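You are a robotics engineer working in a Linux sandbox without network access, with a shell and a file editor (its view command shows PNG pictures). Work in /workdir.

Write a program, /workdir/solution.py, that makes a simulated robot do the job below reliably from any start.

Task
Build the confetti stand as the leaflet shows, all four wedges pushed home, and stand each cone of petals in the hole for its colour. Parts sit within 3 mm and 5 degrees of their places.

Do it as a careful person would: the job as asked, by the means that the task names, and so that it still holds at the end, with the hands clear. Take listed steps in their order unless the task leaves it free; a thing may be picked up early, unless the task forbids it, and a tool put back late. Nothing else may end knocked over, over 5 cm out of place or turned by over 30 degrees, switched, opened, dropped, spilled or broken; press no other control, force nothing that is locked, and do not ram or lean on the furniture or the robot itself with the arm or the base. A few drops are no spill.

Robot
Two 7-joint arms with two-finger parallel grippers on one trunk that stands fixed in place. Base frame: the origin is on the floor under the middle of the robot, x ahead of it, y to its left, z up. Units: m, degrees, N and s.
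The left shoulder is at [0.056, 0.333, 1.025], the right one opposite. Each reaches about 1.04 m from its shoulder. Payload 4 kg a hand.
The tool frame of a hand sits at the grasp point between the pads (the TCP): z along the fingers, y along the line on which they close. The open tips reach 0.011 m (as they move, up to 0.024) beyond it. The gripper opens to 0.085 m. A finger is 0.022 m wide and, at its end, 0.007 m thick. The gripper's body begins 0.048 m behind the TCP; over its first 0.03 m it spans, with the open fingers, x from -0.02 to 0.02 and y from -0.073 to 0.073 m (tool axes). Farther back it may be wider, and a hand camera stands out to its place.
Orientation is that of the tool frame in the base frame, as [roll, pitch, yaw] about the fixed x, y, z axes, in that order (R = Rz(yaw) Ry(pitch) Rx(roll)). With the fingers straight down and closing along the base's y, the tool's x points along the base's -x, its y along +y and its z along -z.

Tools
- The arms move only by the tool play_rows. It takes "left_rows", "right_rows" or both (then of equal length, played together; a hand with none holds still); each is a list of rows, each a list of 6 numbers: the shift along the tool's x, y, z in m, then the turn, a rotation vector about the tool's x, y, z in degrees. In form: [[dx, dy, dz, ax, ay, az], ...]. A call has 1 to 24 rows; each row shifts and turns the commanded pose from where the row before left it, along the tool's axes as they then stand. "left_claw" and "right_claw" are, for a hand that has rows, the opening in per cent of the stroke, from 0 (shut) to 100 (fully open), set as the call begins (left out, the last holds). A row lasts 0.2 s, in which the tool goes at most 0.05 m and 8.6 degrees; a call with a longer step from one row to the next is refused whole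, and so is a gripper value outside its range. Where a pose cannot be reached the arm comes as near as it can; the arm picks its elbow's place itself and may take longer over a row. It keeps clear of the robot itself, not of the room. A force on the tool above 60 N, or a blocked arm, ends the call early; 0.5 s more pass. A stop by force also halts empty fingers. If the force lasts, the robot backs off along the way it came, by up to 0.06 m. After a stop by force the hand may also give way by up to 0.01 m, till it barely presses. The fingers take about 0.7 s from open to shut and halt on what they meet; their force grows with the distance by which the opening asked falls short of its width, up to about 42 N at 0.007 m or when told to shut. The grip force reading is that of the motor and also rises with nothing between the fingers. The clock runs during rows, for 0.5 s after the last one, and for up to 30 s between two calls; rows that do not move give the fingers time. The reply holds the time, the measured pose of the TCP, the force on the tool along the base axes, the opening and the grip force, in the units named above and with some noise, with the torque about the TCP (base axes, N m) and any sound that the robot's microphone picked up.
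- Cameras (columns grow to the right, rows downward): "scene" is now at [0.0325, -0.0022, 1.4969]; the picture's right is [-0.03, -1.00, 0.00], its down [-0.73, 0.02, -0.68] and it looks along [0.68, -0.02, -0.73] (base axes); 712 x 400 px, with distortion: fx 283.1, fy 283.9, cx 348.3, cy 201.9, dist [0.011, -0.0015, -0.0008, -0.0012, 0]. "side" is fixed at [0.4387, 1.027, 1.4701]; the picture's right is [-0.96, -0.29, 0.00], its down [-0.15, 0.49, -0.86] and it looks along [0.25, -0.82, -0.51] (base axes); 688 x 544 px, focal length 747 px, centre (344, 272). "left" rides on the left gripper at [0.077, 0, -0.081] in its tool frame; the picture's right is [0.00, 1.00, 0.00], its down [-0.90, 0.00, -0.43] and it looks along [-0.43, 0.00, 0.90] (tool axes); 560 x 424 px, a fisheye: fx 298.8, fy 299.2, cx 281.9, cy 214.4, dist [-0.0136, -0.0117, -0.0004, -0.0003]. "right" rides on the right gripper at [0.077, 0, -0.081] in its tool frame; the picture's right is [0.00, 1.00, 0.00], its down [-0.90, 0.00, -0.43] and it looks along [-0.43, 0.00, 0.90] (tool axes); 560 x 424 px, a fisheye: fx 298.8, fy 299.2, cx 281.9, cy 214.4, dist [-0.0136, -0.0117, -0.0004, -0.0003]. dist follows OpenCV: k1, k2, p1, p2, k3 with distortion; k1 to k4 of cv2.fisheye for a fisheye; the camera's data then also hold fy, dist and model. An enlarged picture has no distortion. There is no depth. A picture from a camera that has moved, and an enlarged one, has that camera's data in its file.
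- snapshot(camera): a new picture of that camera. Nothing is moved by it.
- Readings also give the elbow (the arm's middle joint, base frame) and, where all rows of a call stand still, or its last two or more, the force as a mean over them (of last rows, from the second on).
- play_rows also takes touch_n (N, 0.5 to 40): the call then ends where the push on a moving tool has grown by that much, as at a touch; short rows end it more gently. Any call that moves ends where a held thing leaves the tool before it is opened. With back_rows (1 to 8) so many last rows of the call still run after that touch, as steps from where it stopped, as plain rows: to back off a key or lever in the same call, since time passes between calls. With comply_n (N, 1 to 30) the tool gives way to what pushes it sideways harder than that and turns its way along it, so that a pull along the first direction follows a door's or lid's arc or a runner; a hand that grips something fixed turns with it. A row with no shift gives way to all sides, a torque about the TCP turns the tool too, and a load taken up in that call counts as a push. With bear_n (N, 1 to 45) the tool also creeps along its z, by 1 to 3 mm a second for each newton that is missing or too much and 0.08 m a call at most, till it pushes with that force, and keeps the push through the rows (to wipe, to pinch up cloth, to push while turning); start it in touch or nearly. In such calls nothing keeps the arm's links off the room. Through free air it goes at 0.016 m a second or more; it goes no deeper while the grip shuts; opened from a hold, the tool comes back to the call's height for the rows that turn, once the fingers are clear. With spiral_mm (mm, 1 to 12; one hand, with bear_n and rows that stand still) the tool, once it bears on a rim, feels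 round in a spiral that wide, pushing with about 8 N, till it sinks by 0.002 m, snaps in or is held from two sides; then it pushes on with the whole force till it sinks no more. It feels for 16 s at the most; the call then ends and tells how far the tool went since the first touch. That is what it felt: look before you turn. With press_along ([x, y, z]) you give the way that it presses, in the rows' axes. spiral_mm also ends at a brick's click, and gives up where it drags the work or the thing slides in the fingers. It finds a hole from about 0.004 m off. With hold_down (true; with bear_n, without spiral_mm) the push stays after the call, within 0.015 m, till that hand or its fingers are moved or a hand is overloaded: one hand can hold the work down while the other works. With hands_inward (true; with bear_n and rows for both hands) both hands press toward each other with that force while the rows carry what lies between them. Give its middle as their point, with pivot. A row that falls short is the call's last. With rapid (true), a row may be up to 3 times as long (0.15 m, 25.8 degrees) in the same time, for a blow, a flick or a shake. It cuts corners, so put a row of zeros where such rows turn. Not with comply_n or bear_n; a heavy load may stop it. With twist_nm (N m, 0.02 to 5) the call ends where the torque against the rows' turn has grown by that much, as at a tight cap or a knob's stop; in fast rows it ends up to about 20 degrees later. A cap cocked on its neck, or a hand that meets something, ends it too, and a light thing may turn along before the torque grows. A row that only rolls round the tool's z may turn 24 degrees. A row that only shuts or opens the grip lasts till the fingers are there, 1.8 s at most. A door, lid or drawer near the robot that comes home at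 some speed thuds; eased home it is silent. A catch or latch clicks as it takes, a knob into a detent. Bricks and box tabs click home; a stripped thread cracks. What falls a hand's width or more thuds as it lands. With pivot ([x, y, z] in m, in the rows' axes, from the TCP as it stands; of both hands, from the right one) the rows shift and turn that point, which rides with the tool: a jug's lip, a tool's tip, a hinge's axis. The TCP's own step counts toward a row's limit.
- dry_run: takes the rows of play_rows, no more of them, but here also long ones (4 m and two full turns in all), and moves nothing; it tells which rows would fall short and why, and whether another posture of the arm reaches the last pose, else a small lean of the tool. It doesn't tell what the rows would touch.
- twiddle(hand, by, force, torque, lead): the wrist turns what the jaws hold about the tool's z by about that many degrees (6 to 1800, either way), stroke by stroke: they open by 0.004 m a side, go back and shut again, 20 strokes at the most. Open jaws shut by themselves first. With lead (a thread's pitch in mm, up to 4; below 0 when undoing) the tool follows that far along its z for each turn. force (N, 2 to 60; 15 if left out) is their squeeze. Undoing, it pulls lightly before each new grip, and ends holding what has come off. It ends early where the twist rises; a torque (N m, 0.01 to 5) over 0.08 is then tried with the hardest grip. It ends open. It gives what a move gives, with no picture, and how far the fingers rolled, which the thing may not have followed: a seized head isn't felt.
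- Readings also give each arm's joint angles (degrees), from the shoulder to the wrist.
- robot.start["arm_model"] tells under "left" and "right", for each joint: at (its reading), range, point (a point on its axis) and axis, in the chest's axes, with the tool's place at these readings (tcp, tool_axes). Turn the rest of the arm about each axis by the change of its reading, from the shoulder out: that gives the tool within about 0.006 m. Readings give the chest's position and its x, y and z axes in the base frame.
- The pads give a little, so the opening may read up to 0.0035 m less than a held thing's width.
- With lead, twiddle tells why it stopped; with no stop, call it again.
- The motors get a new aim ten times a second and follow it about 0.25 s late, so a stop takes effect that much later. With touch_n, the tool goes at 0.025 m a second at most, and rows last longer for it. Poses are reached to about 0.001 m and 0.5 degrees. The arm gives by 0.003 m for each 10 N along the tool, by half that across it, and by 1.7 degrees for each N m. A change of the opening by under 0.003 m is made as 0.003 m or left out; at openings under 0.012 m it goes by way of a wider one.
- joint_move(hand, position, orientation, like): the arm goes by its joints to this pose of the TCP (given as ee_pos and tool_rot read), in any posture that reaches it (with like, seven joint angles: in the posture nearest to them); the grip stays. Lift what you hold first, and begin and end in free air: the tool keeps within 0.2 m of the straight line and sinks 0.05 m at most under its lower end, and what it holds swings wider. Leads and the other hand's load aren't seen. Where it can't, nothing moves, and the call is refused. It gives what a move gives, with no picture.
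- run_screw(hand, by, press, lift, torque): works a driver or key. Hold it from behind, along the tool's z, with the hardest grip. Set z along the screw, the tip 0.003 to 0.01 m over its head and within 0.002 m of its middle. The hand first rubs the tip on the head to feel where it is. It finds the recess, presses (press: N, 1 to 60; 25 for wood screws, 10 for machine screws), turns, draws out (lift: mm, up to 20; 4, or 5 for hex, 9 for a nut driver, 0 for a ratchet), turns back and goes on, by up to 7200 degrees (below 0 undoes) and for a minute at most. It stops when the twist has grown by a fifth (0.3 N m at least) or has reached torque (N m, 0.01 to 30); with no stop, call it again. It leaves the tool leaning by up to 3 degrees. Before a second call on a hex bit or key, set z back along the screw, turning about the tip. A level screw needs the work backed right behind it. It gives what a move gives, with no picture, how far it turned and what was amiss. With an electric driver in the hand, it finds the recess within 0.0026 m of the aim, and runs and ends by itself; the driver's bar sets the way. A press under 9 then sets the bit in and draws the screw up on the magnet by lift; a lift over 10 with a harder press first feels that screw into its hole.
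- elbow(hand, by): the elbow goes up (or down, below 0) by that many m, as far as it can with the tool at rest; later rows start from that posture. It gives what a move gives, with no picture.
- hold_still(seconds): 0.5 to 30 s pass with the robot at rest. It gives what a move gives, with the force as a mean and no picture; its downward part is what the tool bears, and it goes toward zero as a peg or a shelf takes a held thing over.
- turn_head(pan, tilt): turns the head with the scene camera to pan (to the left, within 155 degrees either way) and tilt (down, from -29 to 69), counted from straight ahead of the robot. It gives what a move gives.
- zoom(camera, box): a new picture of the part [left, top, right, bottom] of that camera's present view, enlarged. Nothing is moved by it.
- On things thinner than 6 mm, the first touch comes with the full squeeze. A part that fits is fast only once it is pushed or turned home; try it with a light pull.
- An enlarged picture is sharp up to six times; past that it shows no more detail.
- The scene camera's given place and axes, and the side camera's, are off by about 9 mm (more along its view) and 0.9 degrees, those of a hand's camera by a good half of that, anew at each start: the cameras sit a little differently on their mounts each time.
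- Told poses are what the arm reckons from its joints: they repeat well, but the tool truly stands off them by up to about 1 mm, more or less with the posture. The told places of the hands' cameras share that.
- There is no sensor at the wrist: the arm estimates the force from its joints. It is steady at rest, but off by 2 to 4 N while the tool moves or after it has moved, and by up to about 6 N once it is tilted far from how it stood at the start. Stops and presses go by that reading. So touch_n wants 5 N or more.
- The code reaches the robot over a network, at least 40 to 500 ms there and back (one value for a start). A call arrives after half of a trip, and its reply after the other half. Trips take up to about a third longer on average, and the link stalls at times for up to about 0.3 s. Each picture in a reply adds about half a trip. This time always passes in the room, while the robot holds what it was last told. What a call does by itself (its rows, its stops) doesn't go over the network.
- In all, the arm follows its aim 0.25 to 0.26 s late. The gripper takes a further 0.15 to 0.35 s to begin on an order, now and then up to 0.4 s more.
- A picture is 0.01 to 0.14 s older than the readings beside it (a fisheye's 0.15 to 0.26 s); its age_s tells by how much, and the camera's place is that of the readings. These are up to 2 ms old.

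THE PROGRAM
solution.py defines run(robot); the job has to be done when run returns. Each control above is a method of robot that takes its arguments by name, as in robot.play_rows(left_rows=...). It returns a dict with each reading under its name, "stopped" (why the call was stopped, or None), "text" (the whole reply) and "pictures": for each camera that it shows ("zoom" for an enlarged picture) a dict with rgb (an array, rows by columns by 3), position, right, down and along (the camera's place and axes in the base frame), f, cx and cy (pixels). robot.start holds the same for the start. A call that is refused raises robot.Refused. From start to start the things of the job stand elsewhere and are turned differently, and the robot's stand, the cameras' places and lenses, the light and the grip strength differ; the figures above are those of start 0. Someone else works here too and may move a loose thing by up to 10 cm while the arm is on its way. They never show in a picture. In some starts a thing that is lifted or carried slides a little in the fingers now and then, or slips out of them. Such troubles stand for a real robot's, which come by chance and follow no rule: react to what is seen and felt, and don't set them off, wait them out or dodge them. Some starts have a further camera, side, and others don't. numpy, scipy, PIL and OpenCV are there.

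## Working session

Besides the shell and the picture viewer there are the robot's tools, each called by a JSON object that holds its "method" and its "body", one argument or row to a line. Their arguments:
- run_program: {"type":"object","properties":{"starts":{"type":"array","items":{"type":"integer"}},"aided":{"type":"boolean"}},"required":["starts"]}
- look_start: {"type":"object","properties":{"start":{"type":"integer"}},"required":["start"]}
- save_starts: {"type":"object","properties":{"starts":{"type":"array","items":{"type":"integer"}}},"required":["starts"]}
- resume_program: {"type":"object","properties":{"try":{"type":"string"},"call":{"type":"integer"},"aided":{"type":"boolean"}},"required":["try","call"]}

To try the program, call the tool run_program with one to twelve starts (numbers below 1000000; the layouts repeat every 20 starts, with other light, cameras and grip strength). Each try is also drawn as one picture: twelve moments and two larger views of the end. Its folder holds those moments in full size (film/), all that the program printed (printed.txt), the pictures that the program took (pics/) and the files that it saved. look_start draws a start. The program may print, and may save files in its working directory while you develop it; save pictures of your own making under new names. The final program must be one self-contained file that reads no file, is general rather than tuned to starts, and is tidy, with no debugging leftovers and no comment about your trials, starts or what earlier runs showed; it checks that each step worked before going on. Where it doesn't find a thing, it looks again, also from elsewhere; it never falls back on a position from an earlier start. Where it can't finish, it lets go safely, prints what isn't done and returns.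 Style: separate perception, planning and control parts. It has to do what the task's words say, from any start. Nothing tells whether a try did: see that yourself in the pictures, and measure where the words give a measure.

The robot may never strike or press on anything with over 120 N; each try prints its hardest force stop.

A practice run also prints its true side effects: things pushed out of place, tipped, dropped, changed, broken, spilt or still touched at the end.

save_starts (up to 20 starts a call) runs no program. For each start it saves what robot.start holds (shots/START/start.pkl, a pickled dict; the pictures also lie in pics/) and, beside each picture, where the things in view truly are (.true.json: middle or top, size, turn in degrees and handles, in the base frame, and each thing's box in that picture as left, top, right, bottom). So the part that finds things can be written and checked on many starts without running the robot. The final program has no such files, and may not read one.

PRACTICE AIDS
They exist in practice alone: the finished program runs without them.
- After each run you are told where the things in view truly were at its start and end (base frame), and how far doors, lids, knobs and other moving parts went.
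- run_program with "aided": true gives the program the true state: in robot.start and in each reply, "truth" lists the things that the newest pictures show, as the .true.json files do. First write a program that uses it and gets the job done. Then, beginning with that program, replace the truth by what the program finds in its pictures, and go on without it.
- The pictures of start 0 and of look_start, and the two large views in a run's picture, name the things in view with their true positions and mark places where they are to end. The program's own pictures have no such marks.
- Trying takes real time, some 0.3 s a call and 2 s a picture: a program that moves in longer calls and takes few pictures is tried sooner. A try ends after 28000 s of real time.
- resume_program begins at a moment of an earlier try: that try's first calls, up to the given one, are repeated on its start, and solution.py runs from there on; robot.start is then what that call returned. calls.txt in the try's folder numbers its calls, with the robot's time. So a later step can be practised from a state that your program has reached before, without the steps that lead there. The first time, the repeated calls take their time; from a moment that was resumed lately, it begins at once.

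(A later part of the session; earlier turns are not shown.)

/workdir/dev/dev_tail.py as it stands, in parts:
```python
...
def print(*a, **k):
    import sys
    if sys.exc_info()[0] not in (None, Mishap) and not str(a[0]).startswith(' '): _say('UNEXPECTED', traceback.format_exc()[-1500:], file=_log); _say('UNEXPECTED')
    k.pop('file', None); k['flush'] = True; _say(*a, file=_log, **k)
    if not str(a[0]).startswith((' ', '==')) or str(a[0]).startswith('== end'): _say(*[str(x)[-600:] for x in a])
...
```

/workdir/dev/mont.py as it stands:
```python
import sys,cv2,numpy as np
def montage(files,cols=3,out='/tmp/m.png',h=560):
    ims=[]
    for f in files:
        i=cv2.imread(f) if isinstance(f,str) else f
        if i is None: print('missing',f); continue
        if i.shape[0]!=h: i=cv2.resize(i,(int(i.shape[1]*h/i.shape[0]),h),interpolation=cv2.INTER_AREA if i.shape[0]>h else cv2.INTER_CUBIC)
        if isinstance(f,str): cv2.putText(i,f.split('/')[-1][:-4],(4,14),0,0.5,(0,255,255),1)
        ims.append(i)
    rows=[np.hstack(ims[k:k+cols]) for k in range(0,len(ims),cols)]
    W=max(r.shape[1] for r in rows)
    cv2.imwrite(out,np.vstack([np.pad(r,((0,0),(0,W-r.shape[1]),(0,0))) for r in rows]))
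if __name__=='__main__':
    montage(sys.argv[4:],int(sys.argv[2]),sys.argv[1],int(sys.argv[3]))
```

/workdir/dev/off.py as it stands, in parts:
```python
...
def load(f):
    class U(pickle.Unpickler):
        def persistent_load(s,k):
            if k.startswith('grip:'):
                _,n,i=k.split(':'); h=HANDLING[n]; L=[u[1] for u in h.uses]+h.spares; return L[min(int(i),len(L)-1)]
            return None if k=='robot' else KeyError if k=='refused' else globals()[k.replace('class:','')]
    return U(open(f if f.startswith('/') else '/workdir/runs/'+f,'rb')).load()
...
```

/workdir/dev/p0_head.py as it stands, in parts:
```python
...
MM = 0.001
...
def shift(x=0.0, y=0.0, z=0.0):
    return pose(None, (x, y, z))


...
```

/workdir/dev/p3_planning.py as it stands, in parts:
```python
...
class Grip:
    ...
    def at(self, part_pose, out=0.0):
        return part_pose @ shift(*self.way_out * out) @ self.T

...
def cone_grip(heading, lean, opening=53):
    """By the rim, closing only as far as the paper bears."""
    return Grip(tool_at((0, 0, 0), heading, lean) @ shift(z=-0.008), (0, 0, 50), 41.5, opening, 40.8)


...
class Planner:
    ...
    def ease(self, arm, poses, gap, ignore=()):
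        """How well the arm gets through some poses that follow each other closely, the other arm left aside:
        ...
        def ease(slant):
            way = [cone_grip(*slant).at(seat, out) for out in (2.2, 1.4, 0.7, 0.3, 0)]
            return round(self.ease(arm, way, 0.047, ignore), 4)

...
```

```bash
cd /workdir/dev; cat > t33.py <<'E'
from off import *
for run in sys.argv[1:]:
    job=load(sorted(glob.glob(f'/workdir/runs/{run}/end*.pkl'))[-1]); pl=job.planner; arm=job.machine.left
    cones={k[1:]:v for k,v in job.done.items() if k[0]=='cone'}
    print(run)
    for tier,y,present in [('upper',96,[]),('upper',96,[48]),('upper',48,[0]),('upper',48,[0,96]),('upper',0,[-48,48]),('upper',-96,[-48]),('lower',96,[48]),('lower',0,[-48,48]),('lower',-96,[-48])]:
        seat=job.done['shelf',tier].T@shift(0,y*MM,.023)
        ignore=[c for (t,yy),c in cones.items() if not ((t==tier and yy in present) or (tier=='lower' and t=='upper'))]
        out=f'{tier} {y:3} {str(present):10}'
        for lean in (30,40,50,60):
            out+=f' L{lean}:'
            for h in (-20,-30,-40,-50,-55,-60,-65,-70):
                way=[cone_grip(h,lean).at(seat,o) for o in (2.2,1.4,.7,.3,0)]
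                e=pl.ease(arm,way,0.047,ignore)*1000
                out+='  .' if e<-3 else f'{e:3.0f}'
        print(out)
E
python3 t33.py 033_start59 033_start10 030_start42
```

```text
033_start59
upper  96 []         L30: -1  1  4  2 -0 -2  .  . L40: -1  0  3  3 -1 -2  .  . L50: -2 -1  2  3  2 -3  .  . L60: -2 -1 -0 -0 -0 -0 -3  .
upper  96 [48]       L30:  .  .  .  1 -0 -2  .  . L40:  .  .  . -0 -1 -2  .  . L50:  .  .  . -0  2 -3  .  . L60:  .  . -2 -0 -0 -0 -3  .
upper  48 [0]        L30:  .  . -3  1  .  .  .  . L40:  .  .  .  0  3  3 -1  . L50:  .  .  .  0  2  4  2 -2 L60:  .  . -3  0  3  4  2  .
upper  48 [0, 96]    L30:  .  . -3  1  .  .  .  . L40:  .  .  .  0  3  3 -1  . L50:  .  .  . -1  1  2  2 -2 L60:  .  .  . -2 -2 -2 -2  .
upper   0 [-48, 48]  L30:  .  .  .  .  .  .  .  . L40:  .  .  . -0  2  3 -1  . L50:  .  .  . -0  2  3  2 -2 L60:  .  .  . -2 -2 -2 -2 -2
upper -96 [-48]      L30:  .  .  .  .  .  .  .  . L40:  .  .  .  .  .  .  .  . L50:  .  . -2 -0  2  3  2  . L60:  .  .  . -2 -2 -2 -2 -2
lower  96 [48]       L30:  .  . -3  1  3  4  3  2 L40:  .  .  .  0  3  4  2  1 L50:  .  .  .  0  2  4  0  . L60:  .  . -2  0  0  0  1  .
lower   0 [-48, 48]  L30:  .  .  .  1  3  3  1 -1 L40:  .  .  .  0  2  4  1 -2 L50:  .  .  . -0  2  3  0  . L60:  .  .  . -2 -2 -2 -2  .
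lower -96 [-48]      L30:  . -2 -0  3  4  .  .  . L40:  .  . -2  1  3  4  0 -2 L50:  .  . -2 -1  1  2  0  . L60:  .  .  .  . -3 -3 -3  .
033_start10
upper  96 []         L30: -0  2  4  3  1  .  .  . L40:  0  1  4  4  1 -1 -3  . L50: -0  1  3  4  3 -2  .  . L60: -1  0  1  1  0  0  .  .
upper  96 [48]       L30:  .  .  .  1  1  .  .  . L40:  .  .  . -0  1 -1 -3  . L50:  .  .  . -0  2 -2  .  . L60:  .  . -1  0  0  0  .  .
upper  48 [0]        L30:  .  .  .  .  .  .  .  . L40:  .  .  . -0  2  3 -0  . L50:  .  .  . -1  2  4  2 -1 L60:  .  . -2 -0  2  4  3 -2
upper  48 [0, 96]    L30:  .  .  .  .  .  .  .  . L40:  .  .  . -0  2  3 -0  . L50:  .  .  . -1  1  2  2 -1 L60:  .  .  . -2 -3 -3 -3 -3
upper   0 [-48, 48]  L30:  .  .  .  .  .  .  .  . L40:  .  .  . -0  2  3  .  . L50:  .  .  . -1  2  3  2 -1 L60:  .  .  . -2 -2 -2 -2 -2
upper -96 [-48]      L30:  .  .  .  .  .  .  .  . L40:  .  . -1  .  .  .  .  . L50:  .  . -3 -0  1  2  2  . L60:  .  .  .  .  .  .  .  .
lower  96 [48]       L30:  .  .  .  1  3  3  2  1 L40:  .  .  .  0  2  3  1 -0 L50:  .  .  . -0  2  4 -1  . L60:  .  . -1  0  0  0  0  .
lower   0 [-48, 48]  L30:  .  . -3  1  3  2  0 -2 L40:  .  .  .  0  3  4  0 -3 L50:  .  .  . -0  2  3 -1  . L60:  .  .  . -2 -2 -2 -2  .
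lower -96 [-48]      L30:  . -3 -0  3  4  .  .  . L40:  .  . -2  1  3  3 -1  . L50:  .  . -2 -1  1  2 -0  . L60:  .  .  .  . -3 -3 -3  .
030_start42
upper  96 []         L30:  1  3  4  2  .  .  .  . L40:  1  2  4  2 -1 -2  .  . L50:  0  1  3  4  1  .  .  . L60:  0  0  0  0 -0 -0  .  .
upper  96 [48]       L30:  .  .  . -0  .  .  .  . L40:  .  .  . -1 -1 -2  .  . L50:  .  .  . -1  1  .  .  . L60:  .  . -3 -1 -0 -0  .  .
upper  48 [0]        L30:  .  .  .  .  .  .  .  . L40:  .  .  . -1  2  2 -1  . L50:  .  .  . -1  1  4  1 -2 L60:  .  . -2 -1  2  4  2  .
upper  48 [0, 96]    L30:  .  .  .  .  .  .  .  . L40:  .  .  . -1  2  2 -1  . L50:  .  .  . -1  1  3  1 -2 L60:  .  .  . -3 -3 -3 -3  .
upper   0 [-48, 48]  L30:  .  .  .  .  .  .  .  . L40:  .  .  . -1  2  2  .  . L50:  .  .  . -1  1  3  1 -2 L60:  .  .  .  .  .  .  . -3
upper -96 [-48]      L30:  .  .  .  .  .  .  .  . L40:  . -3 -1  .  .  .  .  . L50:  .  . -1  0  2  3  1  . L60:  .  .  . -2 -2 -2 -2 -2
lower  96 [48]       L30:  .  . -3  1  3  2  1  0 L40:  .  .  .  0  3  2 -0 -2 L50:  .  .  .  0  2  3 -1  . L60:  . -3 -1 -0 -0 -1 -0  .
lower   0 [-48, 48]  L30:  .  . -1  3  2 -1 -3  . L40:  .  . -2  2  3  2 -2  . L50:  .  . -2 -1  1  2 -2  . L60:  .  .  . -2 -2 -2 -2  .
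lower -96 [-48]      L30:  .  . -1  2  2 -1  .  . L40:  .  .  .  1  2  1 -3  . L50:  .  .  . -2 -0  1 -3  . L60:  .  .  .  .  . -3 -3  .
```

```bash
cd /workdir/dev; ls; wc -l p[0-9]*_*.py; cat build.sh; cat ed.py
```

```text
build.sh
cal004.pkl
dev_tail.py
e1.py
e2.py
e3.py
e4.py
e5.py
e6.py
ed.py
explib.py
g1.py
ik1.py
ik2.py
kin.py
lg
m1.py
m2.py
m3.py
m4.py
m5.py
m6.py
m7.py
mk.sh
mont.py
off.py
old
old_p3_swing.py
p0_head.py
p1_solids.py
p2_perception.py
p2b_finding.py
p3_planning.py
p4_control.py
p5_bench.py
p6_job.py
reach.py
show.py
t1.py
t10.py
t11.py
t12.py
t13.py
t14.py
t15.py
t16.py
t17.py
t18.py
t19.py
t2.py
t20.py
t21.py
t22.py
t23.py
t24.py
t25.py
t26.py
t27.py
t28.py
t29.py
t3.py
t30.py
t31.py
t32.py
t33.py
t4.py
t5.py
t6.py
t7.py
t8.py
t9.py
t_hand.py
tools.py
verify.py
x_cone.py
x_d1.py
x_d2.py
x_d3.py
x_drop.py
x_reseat.py
x_seat.py
zm.py
   101 p0_head.py
   332 p1_solids.py
   268 p2_perception.py
   205 p2b_finding.py
   475 p3_planning.py
   227 p4_control.py
   278 p5_bench.py
   492 p6_job.py
  2378 total
#!/bin/bash
# build.sh final | build.sh [RESUME] [STOP] [experiment file]
cd /workdir/dev
if [ "$1" = final ]; then cat $(ls p[0-9]*_*.py | LC_ALL=C sort) > ../solution.py; exit; fi
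{ cat $(ls p[0-9]*_*.py | LC_ALL=C sort); echo; echo "RESUME, STOP, VERBOSE, DUMP, EXPERIMENT = '$1', '$2', 1, ${DUMP:-0}, None"; cat dev_tail.py; [ -n "$3" ] && cat $3; } > ../solution.py
python3 -m pyflakes ../solution.py 2>/dev/null | head; python3 -c "import ast;ast.parse(open('../solution.py').read())"
def sub(f,a,b,n=1):
    s=open(f).read(); assert s.count(a)==n,(f,a,s.count(a)); open(f,'w').write(s.replace(a,b))
def between(f,a,b,new):
    s=open(f).read(); assert s.count(a)==1,(f,a,s.count(a)); i=s.index(a); j=s.index(b,i+1); open(f,'w').write(s[:i]+new+s[j:])
```

```bash
cd /workdir/dev; cat p6_job.py
```

```text
# ======================================================================================
# Handling parts
# ======================================================================================

ENDS = {"left": 1, "right": -1}


def lose(thing, how):
    thing.lost_at = thing.middle
    return Mishap(f"the {thing.name} {how}")


class Hands:
    """Takes, passes, steers and puts down parts, each checked by sight and touch."""

    def __init__(self, bench):
        self.bench, self.machine, self.planner = bench, bench.machine, bench.machine.planner

    def holder(self):
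        return next((arm for arm in self.machine.arms if arm.held is not None), None)

    def watch(self, arm, target):
        """Brings the other hand's camera to where it sees the target from the side; returns the cameras to use."""
        other = self.planner.other(arm)
        sign = -ENDS[other.name]
        choices = [(sign * heading, down, distance, sign * roll) for distance in (0.26, 0.34, 0.42)
                   for down in (30, 45, 60) for heading in (80, 60, 95) for roll in (45, 20)]
        T = self.planner.viewpoint(other, target, choices, [self.machine.eye("scene")[:3, 3]])
        if T is not None and self.machine.reach(other, T, rest=2):
            return ["scene", arm.name, other.name]
        self.machine.home(other)
        return ["scene", arm.name]

    def take(self, arm, part, grip, lift=0.032):
        bench, machine = self.bench, self.machine
        machine.home(self.planner.other(arm))
        machine.travel(arm, grip.at(part.T, 1), rest=3, opening=grip.opening)
        region = np.vstack([part.corners, around(part.middle, 0.025)])
        if bench.measure(bench.views(["scene", arm.name], region), bench.present(part), arm)[part][0] < SEEN:
            raise lose(part, "is not where it was")
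        machine.go(arm, grip.at(part.T, 0.6))
        try:
            self.close_on(arm, part, grip)
        except Mishap:
            part.lost_at = part.middle
            raise
        bench.regroup(part)
        part.origin = part.T
        machine.go(arm, shift(z=lift) @ arm.T, 0.008)

    def close_on(self, arm, part, grip):
        machine = self.machine
        machine.feel(arm, grip.at(part.T), 0.005)
        if apart(arm.T, grip.at(part.T))[0] > 0.003:
            raise Mishap(f"the fingers met something on the way to the {part.name}")
        (machine.pinch if grip.squeeze else machine.fingers)(arm, grip.squeeze)
        if abs(arm.gap - grip.width) > (0.0035 if grip.squeeze == 0 else 0.002):
            machine.fingers(arm, grip.opening)
            raise Mishap(f"the fingers did not close on the {part.name}")
        part.T = shift(*arm.T[:3, 1] * (arm.T[:3, 1] @ (arm.T - grip.at(part.T))[:3, 3])) @ part.T
        arm.hold(part, grip)

    def release(self, arm, opening=None):
        part, grip = arm.held, arm.way
        arm.let_go()
        self.machine.fingers(arm, opening or grip.opening)
        self.machine.go(arm, shift(*part.T[:3, :3] @ grip.way_out) @ arm.T, 0.012)

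    def check_load(self, arm, views, things=(), slid=True):
        """Measures how the arm holds its part, and where the things are that the part is to meet."""
        part = arm.held
        support = self.bench.measure(views, [part, *things], slid=slid)
        share = support.pop(part)[0]
        if arm.way.squeeze and share < 0.6 and not self.machine.squeezes(arm):
            arm.miss_load()
        if share < SEEN:
            raise Mishap(f"the {part.name} is not in the hand as it was")
        if things and overall(support) < SEEN:
            raise Mishap("the stand is not where it was")

    def fetch(self, parts, uses, seat, spares=(), lift=0.032):
        """Gets one of the parts into a hand with one of the uses (arm, grip), if need be by way of the other hand."""
        if self.holder() is None:
            choice = self.planner.pick(parts, uses, seat) or self.planner.pick_to_pass(parts, uses, spares)
            if choice is None:
                if parts and spares:
                    self.pull_clear(parts[0], spares)
                raise Mishap("the hands can't get at the part" if parts else "the part is not to be seen")
            arm, grip, part, part.T = choice
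            self.take(arm, part, grip, lift)
        arm = self.holder()
        if spares and (arm, arm.way) not in uses:
            self.hand_over(arm, uses)
        return self.holder()

    def pull_clear(self, part, spares):
        """Drags a plate that the fingers can't get round to a freer place. It has to be looked for afresh then."""
        machine, clearing = self.machine, self.planner.clearing(part, spares)
        part.lost_at = part.middle
        if clearing is None:
            return
        arm, start, end = clearing
        machine.home(self.planner.other(arm))
        machine.travel(arm, shift(z=0.04) @ start, opening=PULLING_GAP)
        machine.feel(arm, shift(z=0.002) @ start, 0.005)
        down = (-start[2, :3]).tolist()
        machine.play(arm, [], rest=6, bear_n=10, press_along=down)
        machine.line(arm, end @ inverse(start) @ arm.T, 0.006, bear_n=10, press_along=down)
        part.T = end @ inverse(start) @ part.laid
        part.lost_at = part.middle
        machine.go(arm, shift(z=0.05) @ arm.T)

    def hand_over(self, giver, uses):
        bench, machine, part, taker = self.bench, self.machine, giver.held, self.planner.other(giver)
        machine.home(taker)
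        for taking, turn, meeting in itertools.islice(self.planner.meetings(giver, giver.way, part, uses), 6):
            if machine.reach(giver, meeting @ inverse(giver.grip @ turn), rest=2):
                break
        else:
            raise Mishap(f"the hands can't meet over the {part.name}")
        part.T = part.T @ turn
        giver.hold(part, giver.way.turned(inverse(turn)))
        self.check_load(giver, bench.views(["scene", giver.name], surroundings([part], 0.02)))
        machine.go(giver, meeting @ inverse(giver.grip))
        machine.travel(taker, taking.at(part.T, 1), rest=3, opening=taking.opening)
        self.check_load(giver, bench.views(["scene", "left", "right"], part.corners))
        machine.go(taker, taking.at(part.T, 0.6))
        self.close_on(taker, part, taking)
        self.release(giver)
        machine.home(giver)

    def line_up(self, arm, goal, cameras, spots, size, things, tolerance):
        """Steers the held part to goal() by sight till it is within the tolerance (mm) along each axis.

        The cameras look at the spots of the part, both where they are and where they are to be.
        """
        part = arm.held
        for attempt in range(5):
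            regions = [np.vstack([around(apply(T, spot), size) for T in (part.T, goal())]) for spot in spots]
            self.check_load(arm, self.bench.views(cameras, *regions), things, slid=attempt == 0)
            if np.all(misplacement(part, goal()) < np.array(tolerance) * MM):
                return
            self.machine.go(arm, goal() @ inverse(arm.grip), 0.006, rest=2)

    def lower(self, arm, seat, stand):
        """Lowers the held plate into its seat and lets go. Returns the cameras that see it there.

        A plate that has gone in some way is never pulled back, as it might take the stand with it.
        """
        machine, part = self.machine, arm.held
        handling = HANDLING[part.name]

        def over(height, aside=0.0):
            return shift(z=handling.depth + height) @ seat() @ shift(y=aside)

        machine.travel(arm, over(0.032) @ inverse(arm.grip), rest=2)
        cameras = self.watch(arm, apply(over(0.008), handling.joints[0 if arm.name == "left" else -1]))
        for aside in (0, 0.7 * MM, -0.7 * MM):
            self.line_up(arm, lambda: over(0.004), cameras, handling.joints, 0.045, stand, handling.tolerance)
            machine.go(arm, over(0.002, aside) @ inverse(arm.grip), 0.003)
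            machine.feel(arm, over(-handling.depth + handling.short, aside) @ inverse(arm.grip), 0.003)
            if part.T[2, 3] - seat()[2, 3] < 0.45 * handling.depth:
                self.release(arm)
                return cameras
            machine.go(arm, shift(z=over(0.010)[2, 3] - part.T[2, 3]) @ arm.T, 0.005, rest=2)
        raise Mishap(f"the {part.name} did not go in")

    def set_down(self, arm, spot):
        """Lays the held part down at that pose."""
        part = arm.held
        self.machine.travel(arm, shift(z=0.1 if part.name == "cone" else 0.025) @ spot @ inverse(arm.grip))
        self.machine.feel(arm, shift(z=0.0015) @ spot @ inverse(arm.grip), 0.004, 8)
        self.release(arm)
        part.T = spot

    def put_back(self, arm):
        """Lays the held part where it came from; where the hand can't, it lowers it till it rests on something."""
        part, carrier = arm.held, self.bench.named("carrier")[0]
        if self.planner.fit(arm, arm.way, part, part.origin) > -MM:
            return self.set_down(arm, part.origin)
        self.machine.reach(arm, shift(*(carrier.middle - part.middle)[:2]) @ arm.T)
        self.machine.feel(arm, shift(z=TABLE - part.corners[:, 2].min()) @ arm.T, 0.005, 8)
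        self.release(arm)
        part.lost_at = part.middle

    def wedge_for(self, arm, grip, wedges):
        """One of the wedges that the arm can take with that grip. If there is none, one is laid out for it."""
        def handy(part, T, up):
            if up == UPRIGHT:
                return self.planner.fit(arm, grip, part, T)
            return max(self.planner.fit(self.machine.right, tipper, part, T) for tipper in wedge_grips_to_tip(up)[1])

        for _ in range(5):
            wedges = sorted((part for part in wedges if part.up in RESTS["wedge"]),
                            key=lambda part: RESTS["wedge"].index(part.up))
            eases = [handy(part, part.T, UPRIGHT) if part.up == UPRIGHT else -1 for part in wedges]
            if max(eases, default=0) > 1.5 * MM:
                return wedges[np.argmax(eases)]
            move = next(filter(None, (self._wedge_move(part, wedges, handy) for part in wedges)), None)
            if move is None:
                break
            mover, part, taking, putting, spot = move
            self.take(mover, part, taking)
            mover.way = putting
            self.set_down(mover, spot)
        raise Mishap("the hands can't get at a wedge" if wedges else "no wedge is to be seen")

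    def _wedge_move(self, part, wedges, handy):
        """An arm, grips and a spot on the empty carrier that leave the wedge nearer to upright, or handier."""
        planner, carrier = self.planner, self.bench.named("carrier")[0]
        others = [wedge.middle for wedge in wedges if wedge is not part]
        spots = [carrier.T @ shift(0.015, y, 0.006) for y in (-0.02, 0.05, -0.07)]
        spot = next((T for T in spots if all(np.linalg.norm(T[:3, 3] - other) > 0.06 for other in others)), spots[0])
        ways = [wedge_grips_to_tip(part.up)] * (part.up != UPRIGHT) + [(part.up, list(wedge_grips_from_above(part.up)))]
        for up, grips in ways:
            lying = [spot @ pose(rot_z(yaw)) @ WEDGE.resting(up) for yaw in range(0, 360, 30)]
            lying = [(ease, T) for T in lying if (ease := handy(part, T, up)) > 0]
            for arm in self.machine.arms[::-1]:
                moves = []
                for grip in grips:
                    if (taking := planner.fit(arm, grip, part, part.T)) > 0:
                        putting = grip.leaving(35 * np.array(up))
                        moves += [(taking + ease + laying, (arm, part, grip, putting, T)) for ease, T in lying
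                                  if (laying := planner.fit(arm, putting, part, shift(z=0.003) @ T)) > 0]
                if moves:
                    return max(moves, key=lambda move: move[0])[1]
        return None


# ======================================================================================
# The job
# ======================================================================================

class Job:
    """The steps of the leaflet, one after the other."""
    ATTEMPTS = 7
    STEPS = {"finding the kit": ("survey",),
             **{f"the {end} side": ("side", end) for end in ENDS},
             "the front rail": ("rail",),
             **{f"the {tier} shelf": ("shelf", tier) for tier in ("upper", "lower")},
             **{f"the {tier} {end} wedge": ("wedge", tier, end)
                for end in ("right", "left") for tier in ("upper", "lower")},
             "the sign": ("sign",),
             **{f"cone {k + 1} from the right on the {tier} shelf": ("cone", tier, y)
                for tier in ("upper", "lower") for k, y in enumerate(HOLES[::-1])}}

    def __init__(self, robot):
        self.bench = Bench(robot)
        self.hands, self.machine, self.planner = Hands(self.bench), self.bench.machine, self.bench.machine.planner
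        self.pattern = {}                            # the colour for each hole
        self.done = {}                               # for each step that is done, its part
        self.attempt, self.upset = 0, False

    def run(self):
        """Takes the steps in order; only a cone may be left for a second round."""
        for _ in range(2):
            built = all(self.step(title) or self.STEPS[title][0] == "cone" for title in self.missing())
            if not built or self.inspect():
                break
        self.finish()
        print("Not done: " + ", ".join(self.missing()) if self.missing() else "The stand is built and filled.")

    def missing(self):
        return [title for title, step in self.STEPS.items() if step not in self.done]

    def step(self, title):
        """Tries a step till it is done, with a fresh look after each mishap. Returns whether it is."""
        step = self.STEPS[title]
        for self.attempt in range(self.ATTEMPTS):
            try:
                if self.upset:
                    self.recover()
                self.done[step], self.upset = getattr(self, step[0])(*step[1:]), False
                return True
            except Exception as trouble:
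                self.upset = True
                print(f"{title}: {trouble}")
        return False

    def recover(self):
        machine, holder = self.machine, self.hands.holder()
        free = [arm for arm in machine.arms if arm is not holder]
        for arm in free:
            machine.withdraw(arm)
        for arm in free:
            machine.home(arm)
        if holder is not None and holder.held.name in ("wedge", "cone"):
            self.hands.put_back(holder)
            machine.home(holder)
        elif holder is not None:
            machine.stand_by(holder)
        if ("survey",) in self.done:
            self.bench.review()

    def finish(self):
        """Lets go of what is still held and takes both hands away."""
        for arm in self.machine.arms * 2:
            try:
                if arm.held is not None:
                    self.hands.put_back(arm)
                self.machine.withdraw(arm)
                self.machine.home(arm)
            except Exception as trouble:
                print(f"leaving: {trouble}")

    # ---- looking round ----

    def survey(self):
        """Finds everything and reads the colours. Returns the base."""
        bench, machine = self.bench, self.machine
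        bench.add([Thing("unseen", UNSEEN, shift(0.8, 0, TABLE))])
        for arm in machine.arms:
            if not self.attempt:
                machine.unwind(arm)
        for arm in machine.arms:
            machine.home(arm)
        machine.face(*((0, 43), (3, 47), (-3, 40))[self.attempt % 3])
        bench.find_kit(45 if self.attempt < 3 else 90)
        bench.find_wedges(4)
        sign, leaflet, cones = bench.named("sign")[0], bench.named("leaflet")[0], bench.named("cone")
        face_sign(bench.views(["scene"], sign.corners), sign, bench.others([sign]))

        def read(cameras_for):
            for view in bench.views(cameras_for(leaflet.middle, (35, 50)), leaflet.corners):
                adjust([view], [leaflet], [Freedom([leaflet], (5, 5, 2, 0.3, 0.3, 2))], bench.things)
                self.pattern = read_leaflet(view, leaflet, bench.others([leaflet]))
            for view in bench.views(cameras_for(cones[4].T[:3, 3], (80, 65)), surroundings(cones, 0)):
                read_cones(view, cones)
            return self.pattern and sorted(self.pattern.values()) == sorted(str(cone.paint) for cone in cones)

        if not read(lambda *_: ["scene"]) and not read(lambda target, downs: bench.hover(target, 0.38, downs)):
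            raise Mishap("the cones' colours don't match the leaflet's")
        return bench.named("base")[0]

    def inspect(self):
        """Looks over the finished stand. A cone that is out of its hole is to be done again."""
        try:
            for arm in self.machine.arms:
                self.machine.home(arm)
            stand = self.stand()
            support = self.bench.measure(self.bench.views(["scene"], surroundings(stand, 0.01)), stand)
        except Exception as trouble:
            print(f"the last look: {trouble}")
            return True
        for step, part in list(self.done.items()):
            if step[0] == "cone" and support[part][0] < 0.3 and support[part][1] > 40:
                del self.done[step]
                part.lost_at, self.upset = part.middle, True
        return not self.missing()

    def stand(self):
        return self.bench.present(self.done["survey", ])

    def loose(self, name):
        return [thing for thing in self.bench.named(name) if thing not in self.done.values() and not thing.lost]

    def between_sides(self, x, z):
        """The level pose midway between the same spot (mm) of both sides."""
        left, right = (apply(self.done["side", end].T, np.array([x, 0, z]) * MM) for end in ENDS)
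        return flat(*(left + right) / 2, np.degrees(np.arctan2(right[0] - left[0], left[1] - right[1])))

    def settle(self, part, seat, cameras):
        """Checks that a part that has been let go sits in its seat, from now on with the stand. Returns the part."""
        part.T = seat
        self.bench.regroup(part, self.done["survey", ])
        views = self.bench.views(cameras, np.vstack([part.corners, around(part.middle, 0.03)]))
        share = self.bench.measure(views, self.stand(), free=[part])[part][0]
        sits = apart(part.T, seat)[0] < 0.005 if part.name == "cone" else misplacement(part, seat).max() < 0.003
        if share < SEEN or not sits:
            raise lose(part, "does not sit in its place")
        return part

    # ---- the plates ----

    def plate(self, name, seat, order):
        handling = HANDLING[name]
        uses = [(getattr(self.machine, hand), grip) for hand, grip in handling.uses]
        arm = self.hands.fetch(sorted(self.loose(name), key=order), uses, seat(), handling.spares)
        part, cameras = arm.held, self.hands.lower(arm, seat, self.stand())
        return self.settle(part, seat(), cameras)

    def side(self, end):
        base = self.done["survey", ]
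        return self.plate("side", lambda: base.T @ shift(-TENON_X * MM, ENDS[end] * SPAN * MM),
                          lambda side: -side.middle[1])

    def rail(self):
        return self.plate("rail", lambda: self.between_sides(RAIL_NOTCH[0], RAIL_NOTCH[1] - BOARD_NOTCH_DEPTH), id)

    def shelf(self, tier):
        x, shoulder = TIERS[tier]
        return self.plate("shelf", lambda: shift(z=(SHELF_THICKNESS - TAB_HEIGHT) * MM)
                          @ self.between_sides(x, shoulder + TAB_HEIGHT), lambda shelf: shelf.middle[0])

    def sign(self):
        return self.plate("sign", lambda: self.between_sides(SIGN_NOTCH[0], SIGN_NOTCH[1] - BOARD_NOTCH_DEPTH), id)

    # ---- the wedges ----

    def wedge(self, tier, end):
        arm, side = getattr(self.machine, end), self.done["side", end]
        (x, shoulder), heading = TIERS[tier], 0 if end == "right" else 180

        def seat():
            return side.T @ flat(x * MM, ENDS[end] * 4.5 * MM, (shoulder + SHELF_THICKNESS) * MM, heading)

        def started(wedge):
            inside = inverse(seat()) @ wedge.T
            in_hole = np.all(np.abs(inside[:3, 3] - (0, -0.007, 0)) < (0.003, 0.011, 0.003))
            return in_hole and apart(inside, np.eye(4))[1] < 25

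        part = next(filter(started, self.loose("wedge")), None)
        lean = next((lean for lean in (25, 35)
                     if self.planner.fit(arm, wedge_grip(heading, lean), part, shift(z=0.02) @ seat()) > 3 * MM), 45)
        cameras = ["scene", end]
        if part is None:
            grip = wedge_grip(heading, lean)
            part = self.hands.wedge_for(arm, grip, self.loose("wedge"))
            self.hands.take(arm, part, grip)
            cameras = self.start_wedge(arm, seat, [side, self.done["shelf", tier]])
        self.pinch_wedge(arm, part, seat(), wedge_grip(heading, lean, y=-1.4, width=21, opening=58))
        return self.settle(part, seat(), cameras)

    def start_wedge(self, arm, seat, things):
        """Puts the tip of the held wedge into its hole and lets go. Returns the cameras that see it there."""
        hands, machine, part = self.hands, self.machine, arm.held
        machine.travel(arm, seat() @ shift(0, -0.028, 0.014) @ inverse(arm.grip), rest=2)
        cameras = hands.watch(arm, seat()[:3, 3])
        for _ in range(3):
            hands.line_up(arm, lambda: seat() @ shift(0, -0.021, 0.0015), cameras, [(0, 0.009, 0.004)], 0.032, things,
                          (0.9, 1.5, 1.2))
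            machine.feel(arm, seat() @ shift(0, -0.0145, 0.001) @ inverse(arm.grip), 0.002, 8)
            if (inverse(seat()) @ part.T)[1, 3] > -0.0165:
                hands.release(arm, 0.016)
                return cameras
            machine.go(arm, seat() @ shift(0, -0.026, 0.005) @ inverse(arm.grip), 0.004, rest=2)
        raise Mishap("the wedge did not go into its hole")

    def pinch_wedge(self, arm, part, seat, pinch):
        """Pushes a wedge home by closing the fingers on its head and on the far side of the tab."""
        machine = self.machine
        machine.travel(arm, pinch.at(seat, 1), opening=pinch.opening)
        machine.feel(arm, pinch.at(seat), 0.005)
        if apart(arm.T, pinch.at(seat))[0] > 0.003:
            raise lose(part, "is in the way of the fingers")
        for opening in (0.048, 0.040, 0.032, 0.026, 0):
            machine.fingers(arm, opening)
        machine.play(arm, [], rest=3)
        gap = arm.gap
        machine.fingers(arm, max(0.032, gap + 0.008))
        machine.go(arm, pinch.at(seat, 1), 0.012)
        if abs(gap - pinch.width) > 0.0012:
            raise lose(part, "did not go home")

    # ---- the cones ----

    def cone(self, tier, y):
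        """Stands a cone of the right colour in the hole, and lifts and sets it again as long as it leans."""
        arm, shelf = self.machine.left, self.done["shelf", tier]

        def seat():
            return shelf.T @ shift(0, y * MM, CONE_PROUD["shelf"] * MM)

        cones = [cone for cone in self.loose("cone") if cone.paint == self.pattern[tier, y]]
        part = next((cone for cone in cones if apart(cone.T, seat())[0] < 0.008), None)
        slants = self.planner.cone_slants(arm, seat(), [part])
        for lean in (3.0, 3.5, 4.0, 4.5):
            if part is None:
                part = self.hands.fetch(cones, [(arm, cone_grip(*slant)) for slant in slants], seat(), lift=0.10).held
                self.machine.travel(arm, shift(z=0.10) @ seat() @ inverse(arm.grip), rest=2)
                self.sight_cone(arm, seat, shelf, 0.09)
            else:
                upright = inverse(part.T) @ pose(seat()[:3, :3], part.T[:3, 3])
                self.hands.take(arm, part, cone_grip(*slants[0], opening=48).turned(upright), 0.016)
            self.machine.go(arm, shift(z=0.016) @ seat() @ inverse(arm.grip), 0.008, rest=2)
            self.sight_cone(arm, seat, shelf, 0.008)
            self.hands.release(arm, 0.047)
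            if self.settle(part, seat(), ["scene", arm.name]).T[2, 2] > np.cos(np.radians(lean)):
                return part
        raise Mishap("the cone leans")

    def sight_cone(self, arm, seat, shelf, height):
        """Looks at the held cone and its hole, and brings it to that height straight over its seat."""
        region = np.vstack([arm.held.corners, around(seat()[:3, 3], 0.04)])
        self.hands.check_load(arm, self.bench.views(["scene", arm.name], region), [shelf])
        self.machine.go(arm, shift(z=height) @ seat() @ inverse(arm.grip), 0.005, rest=1)


def run(robot):
    Job(robot).run()
```

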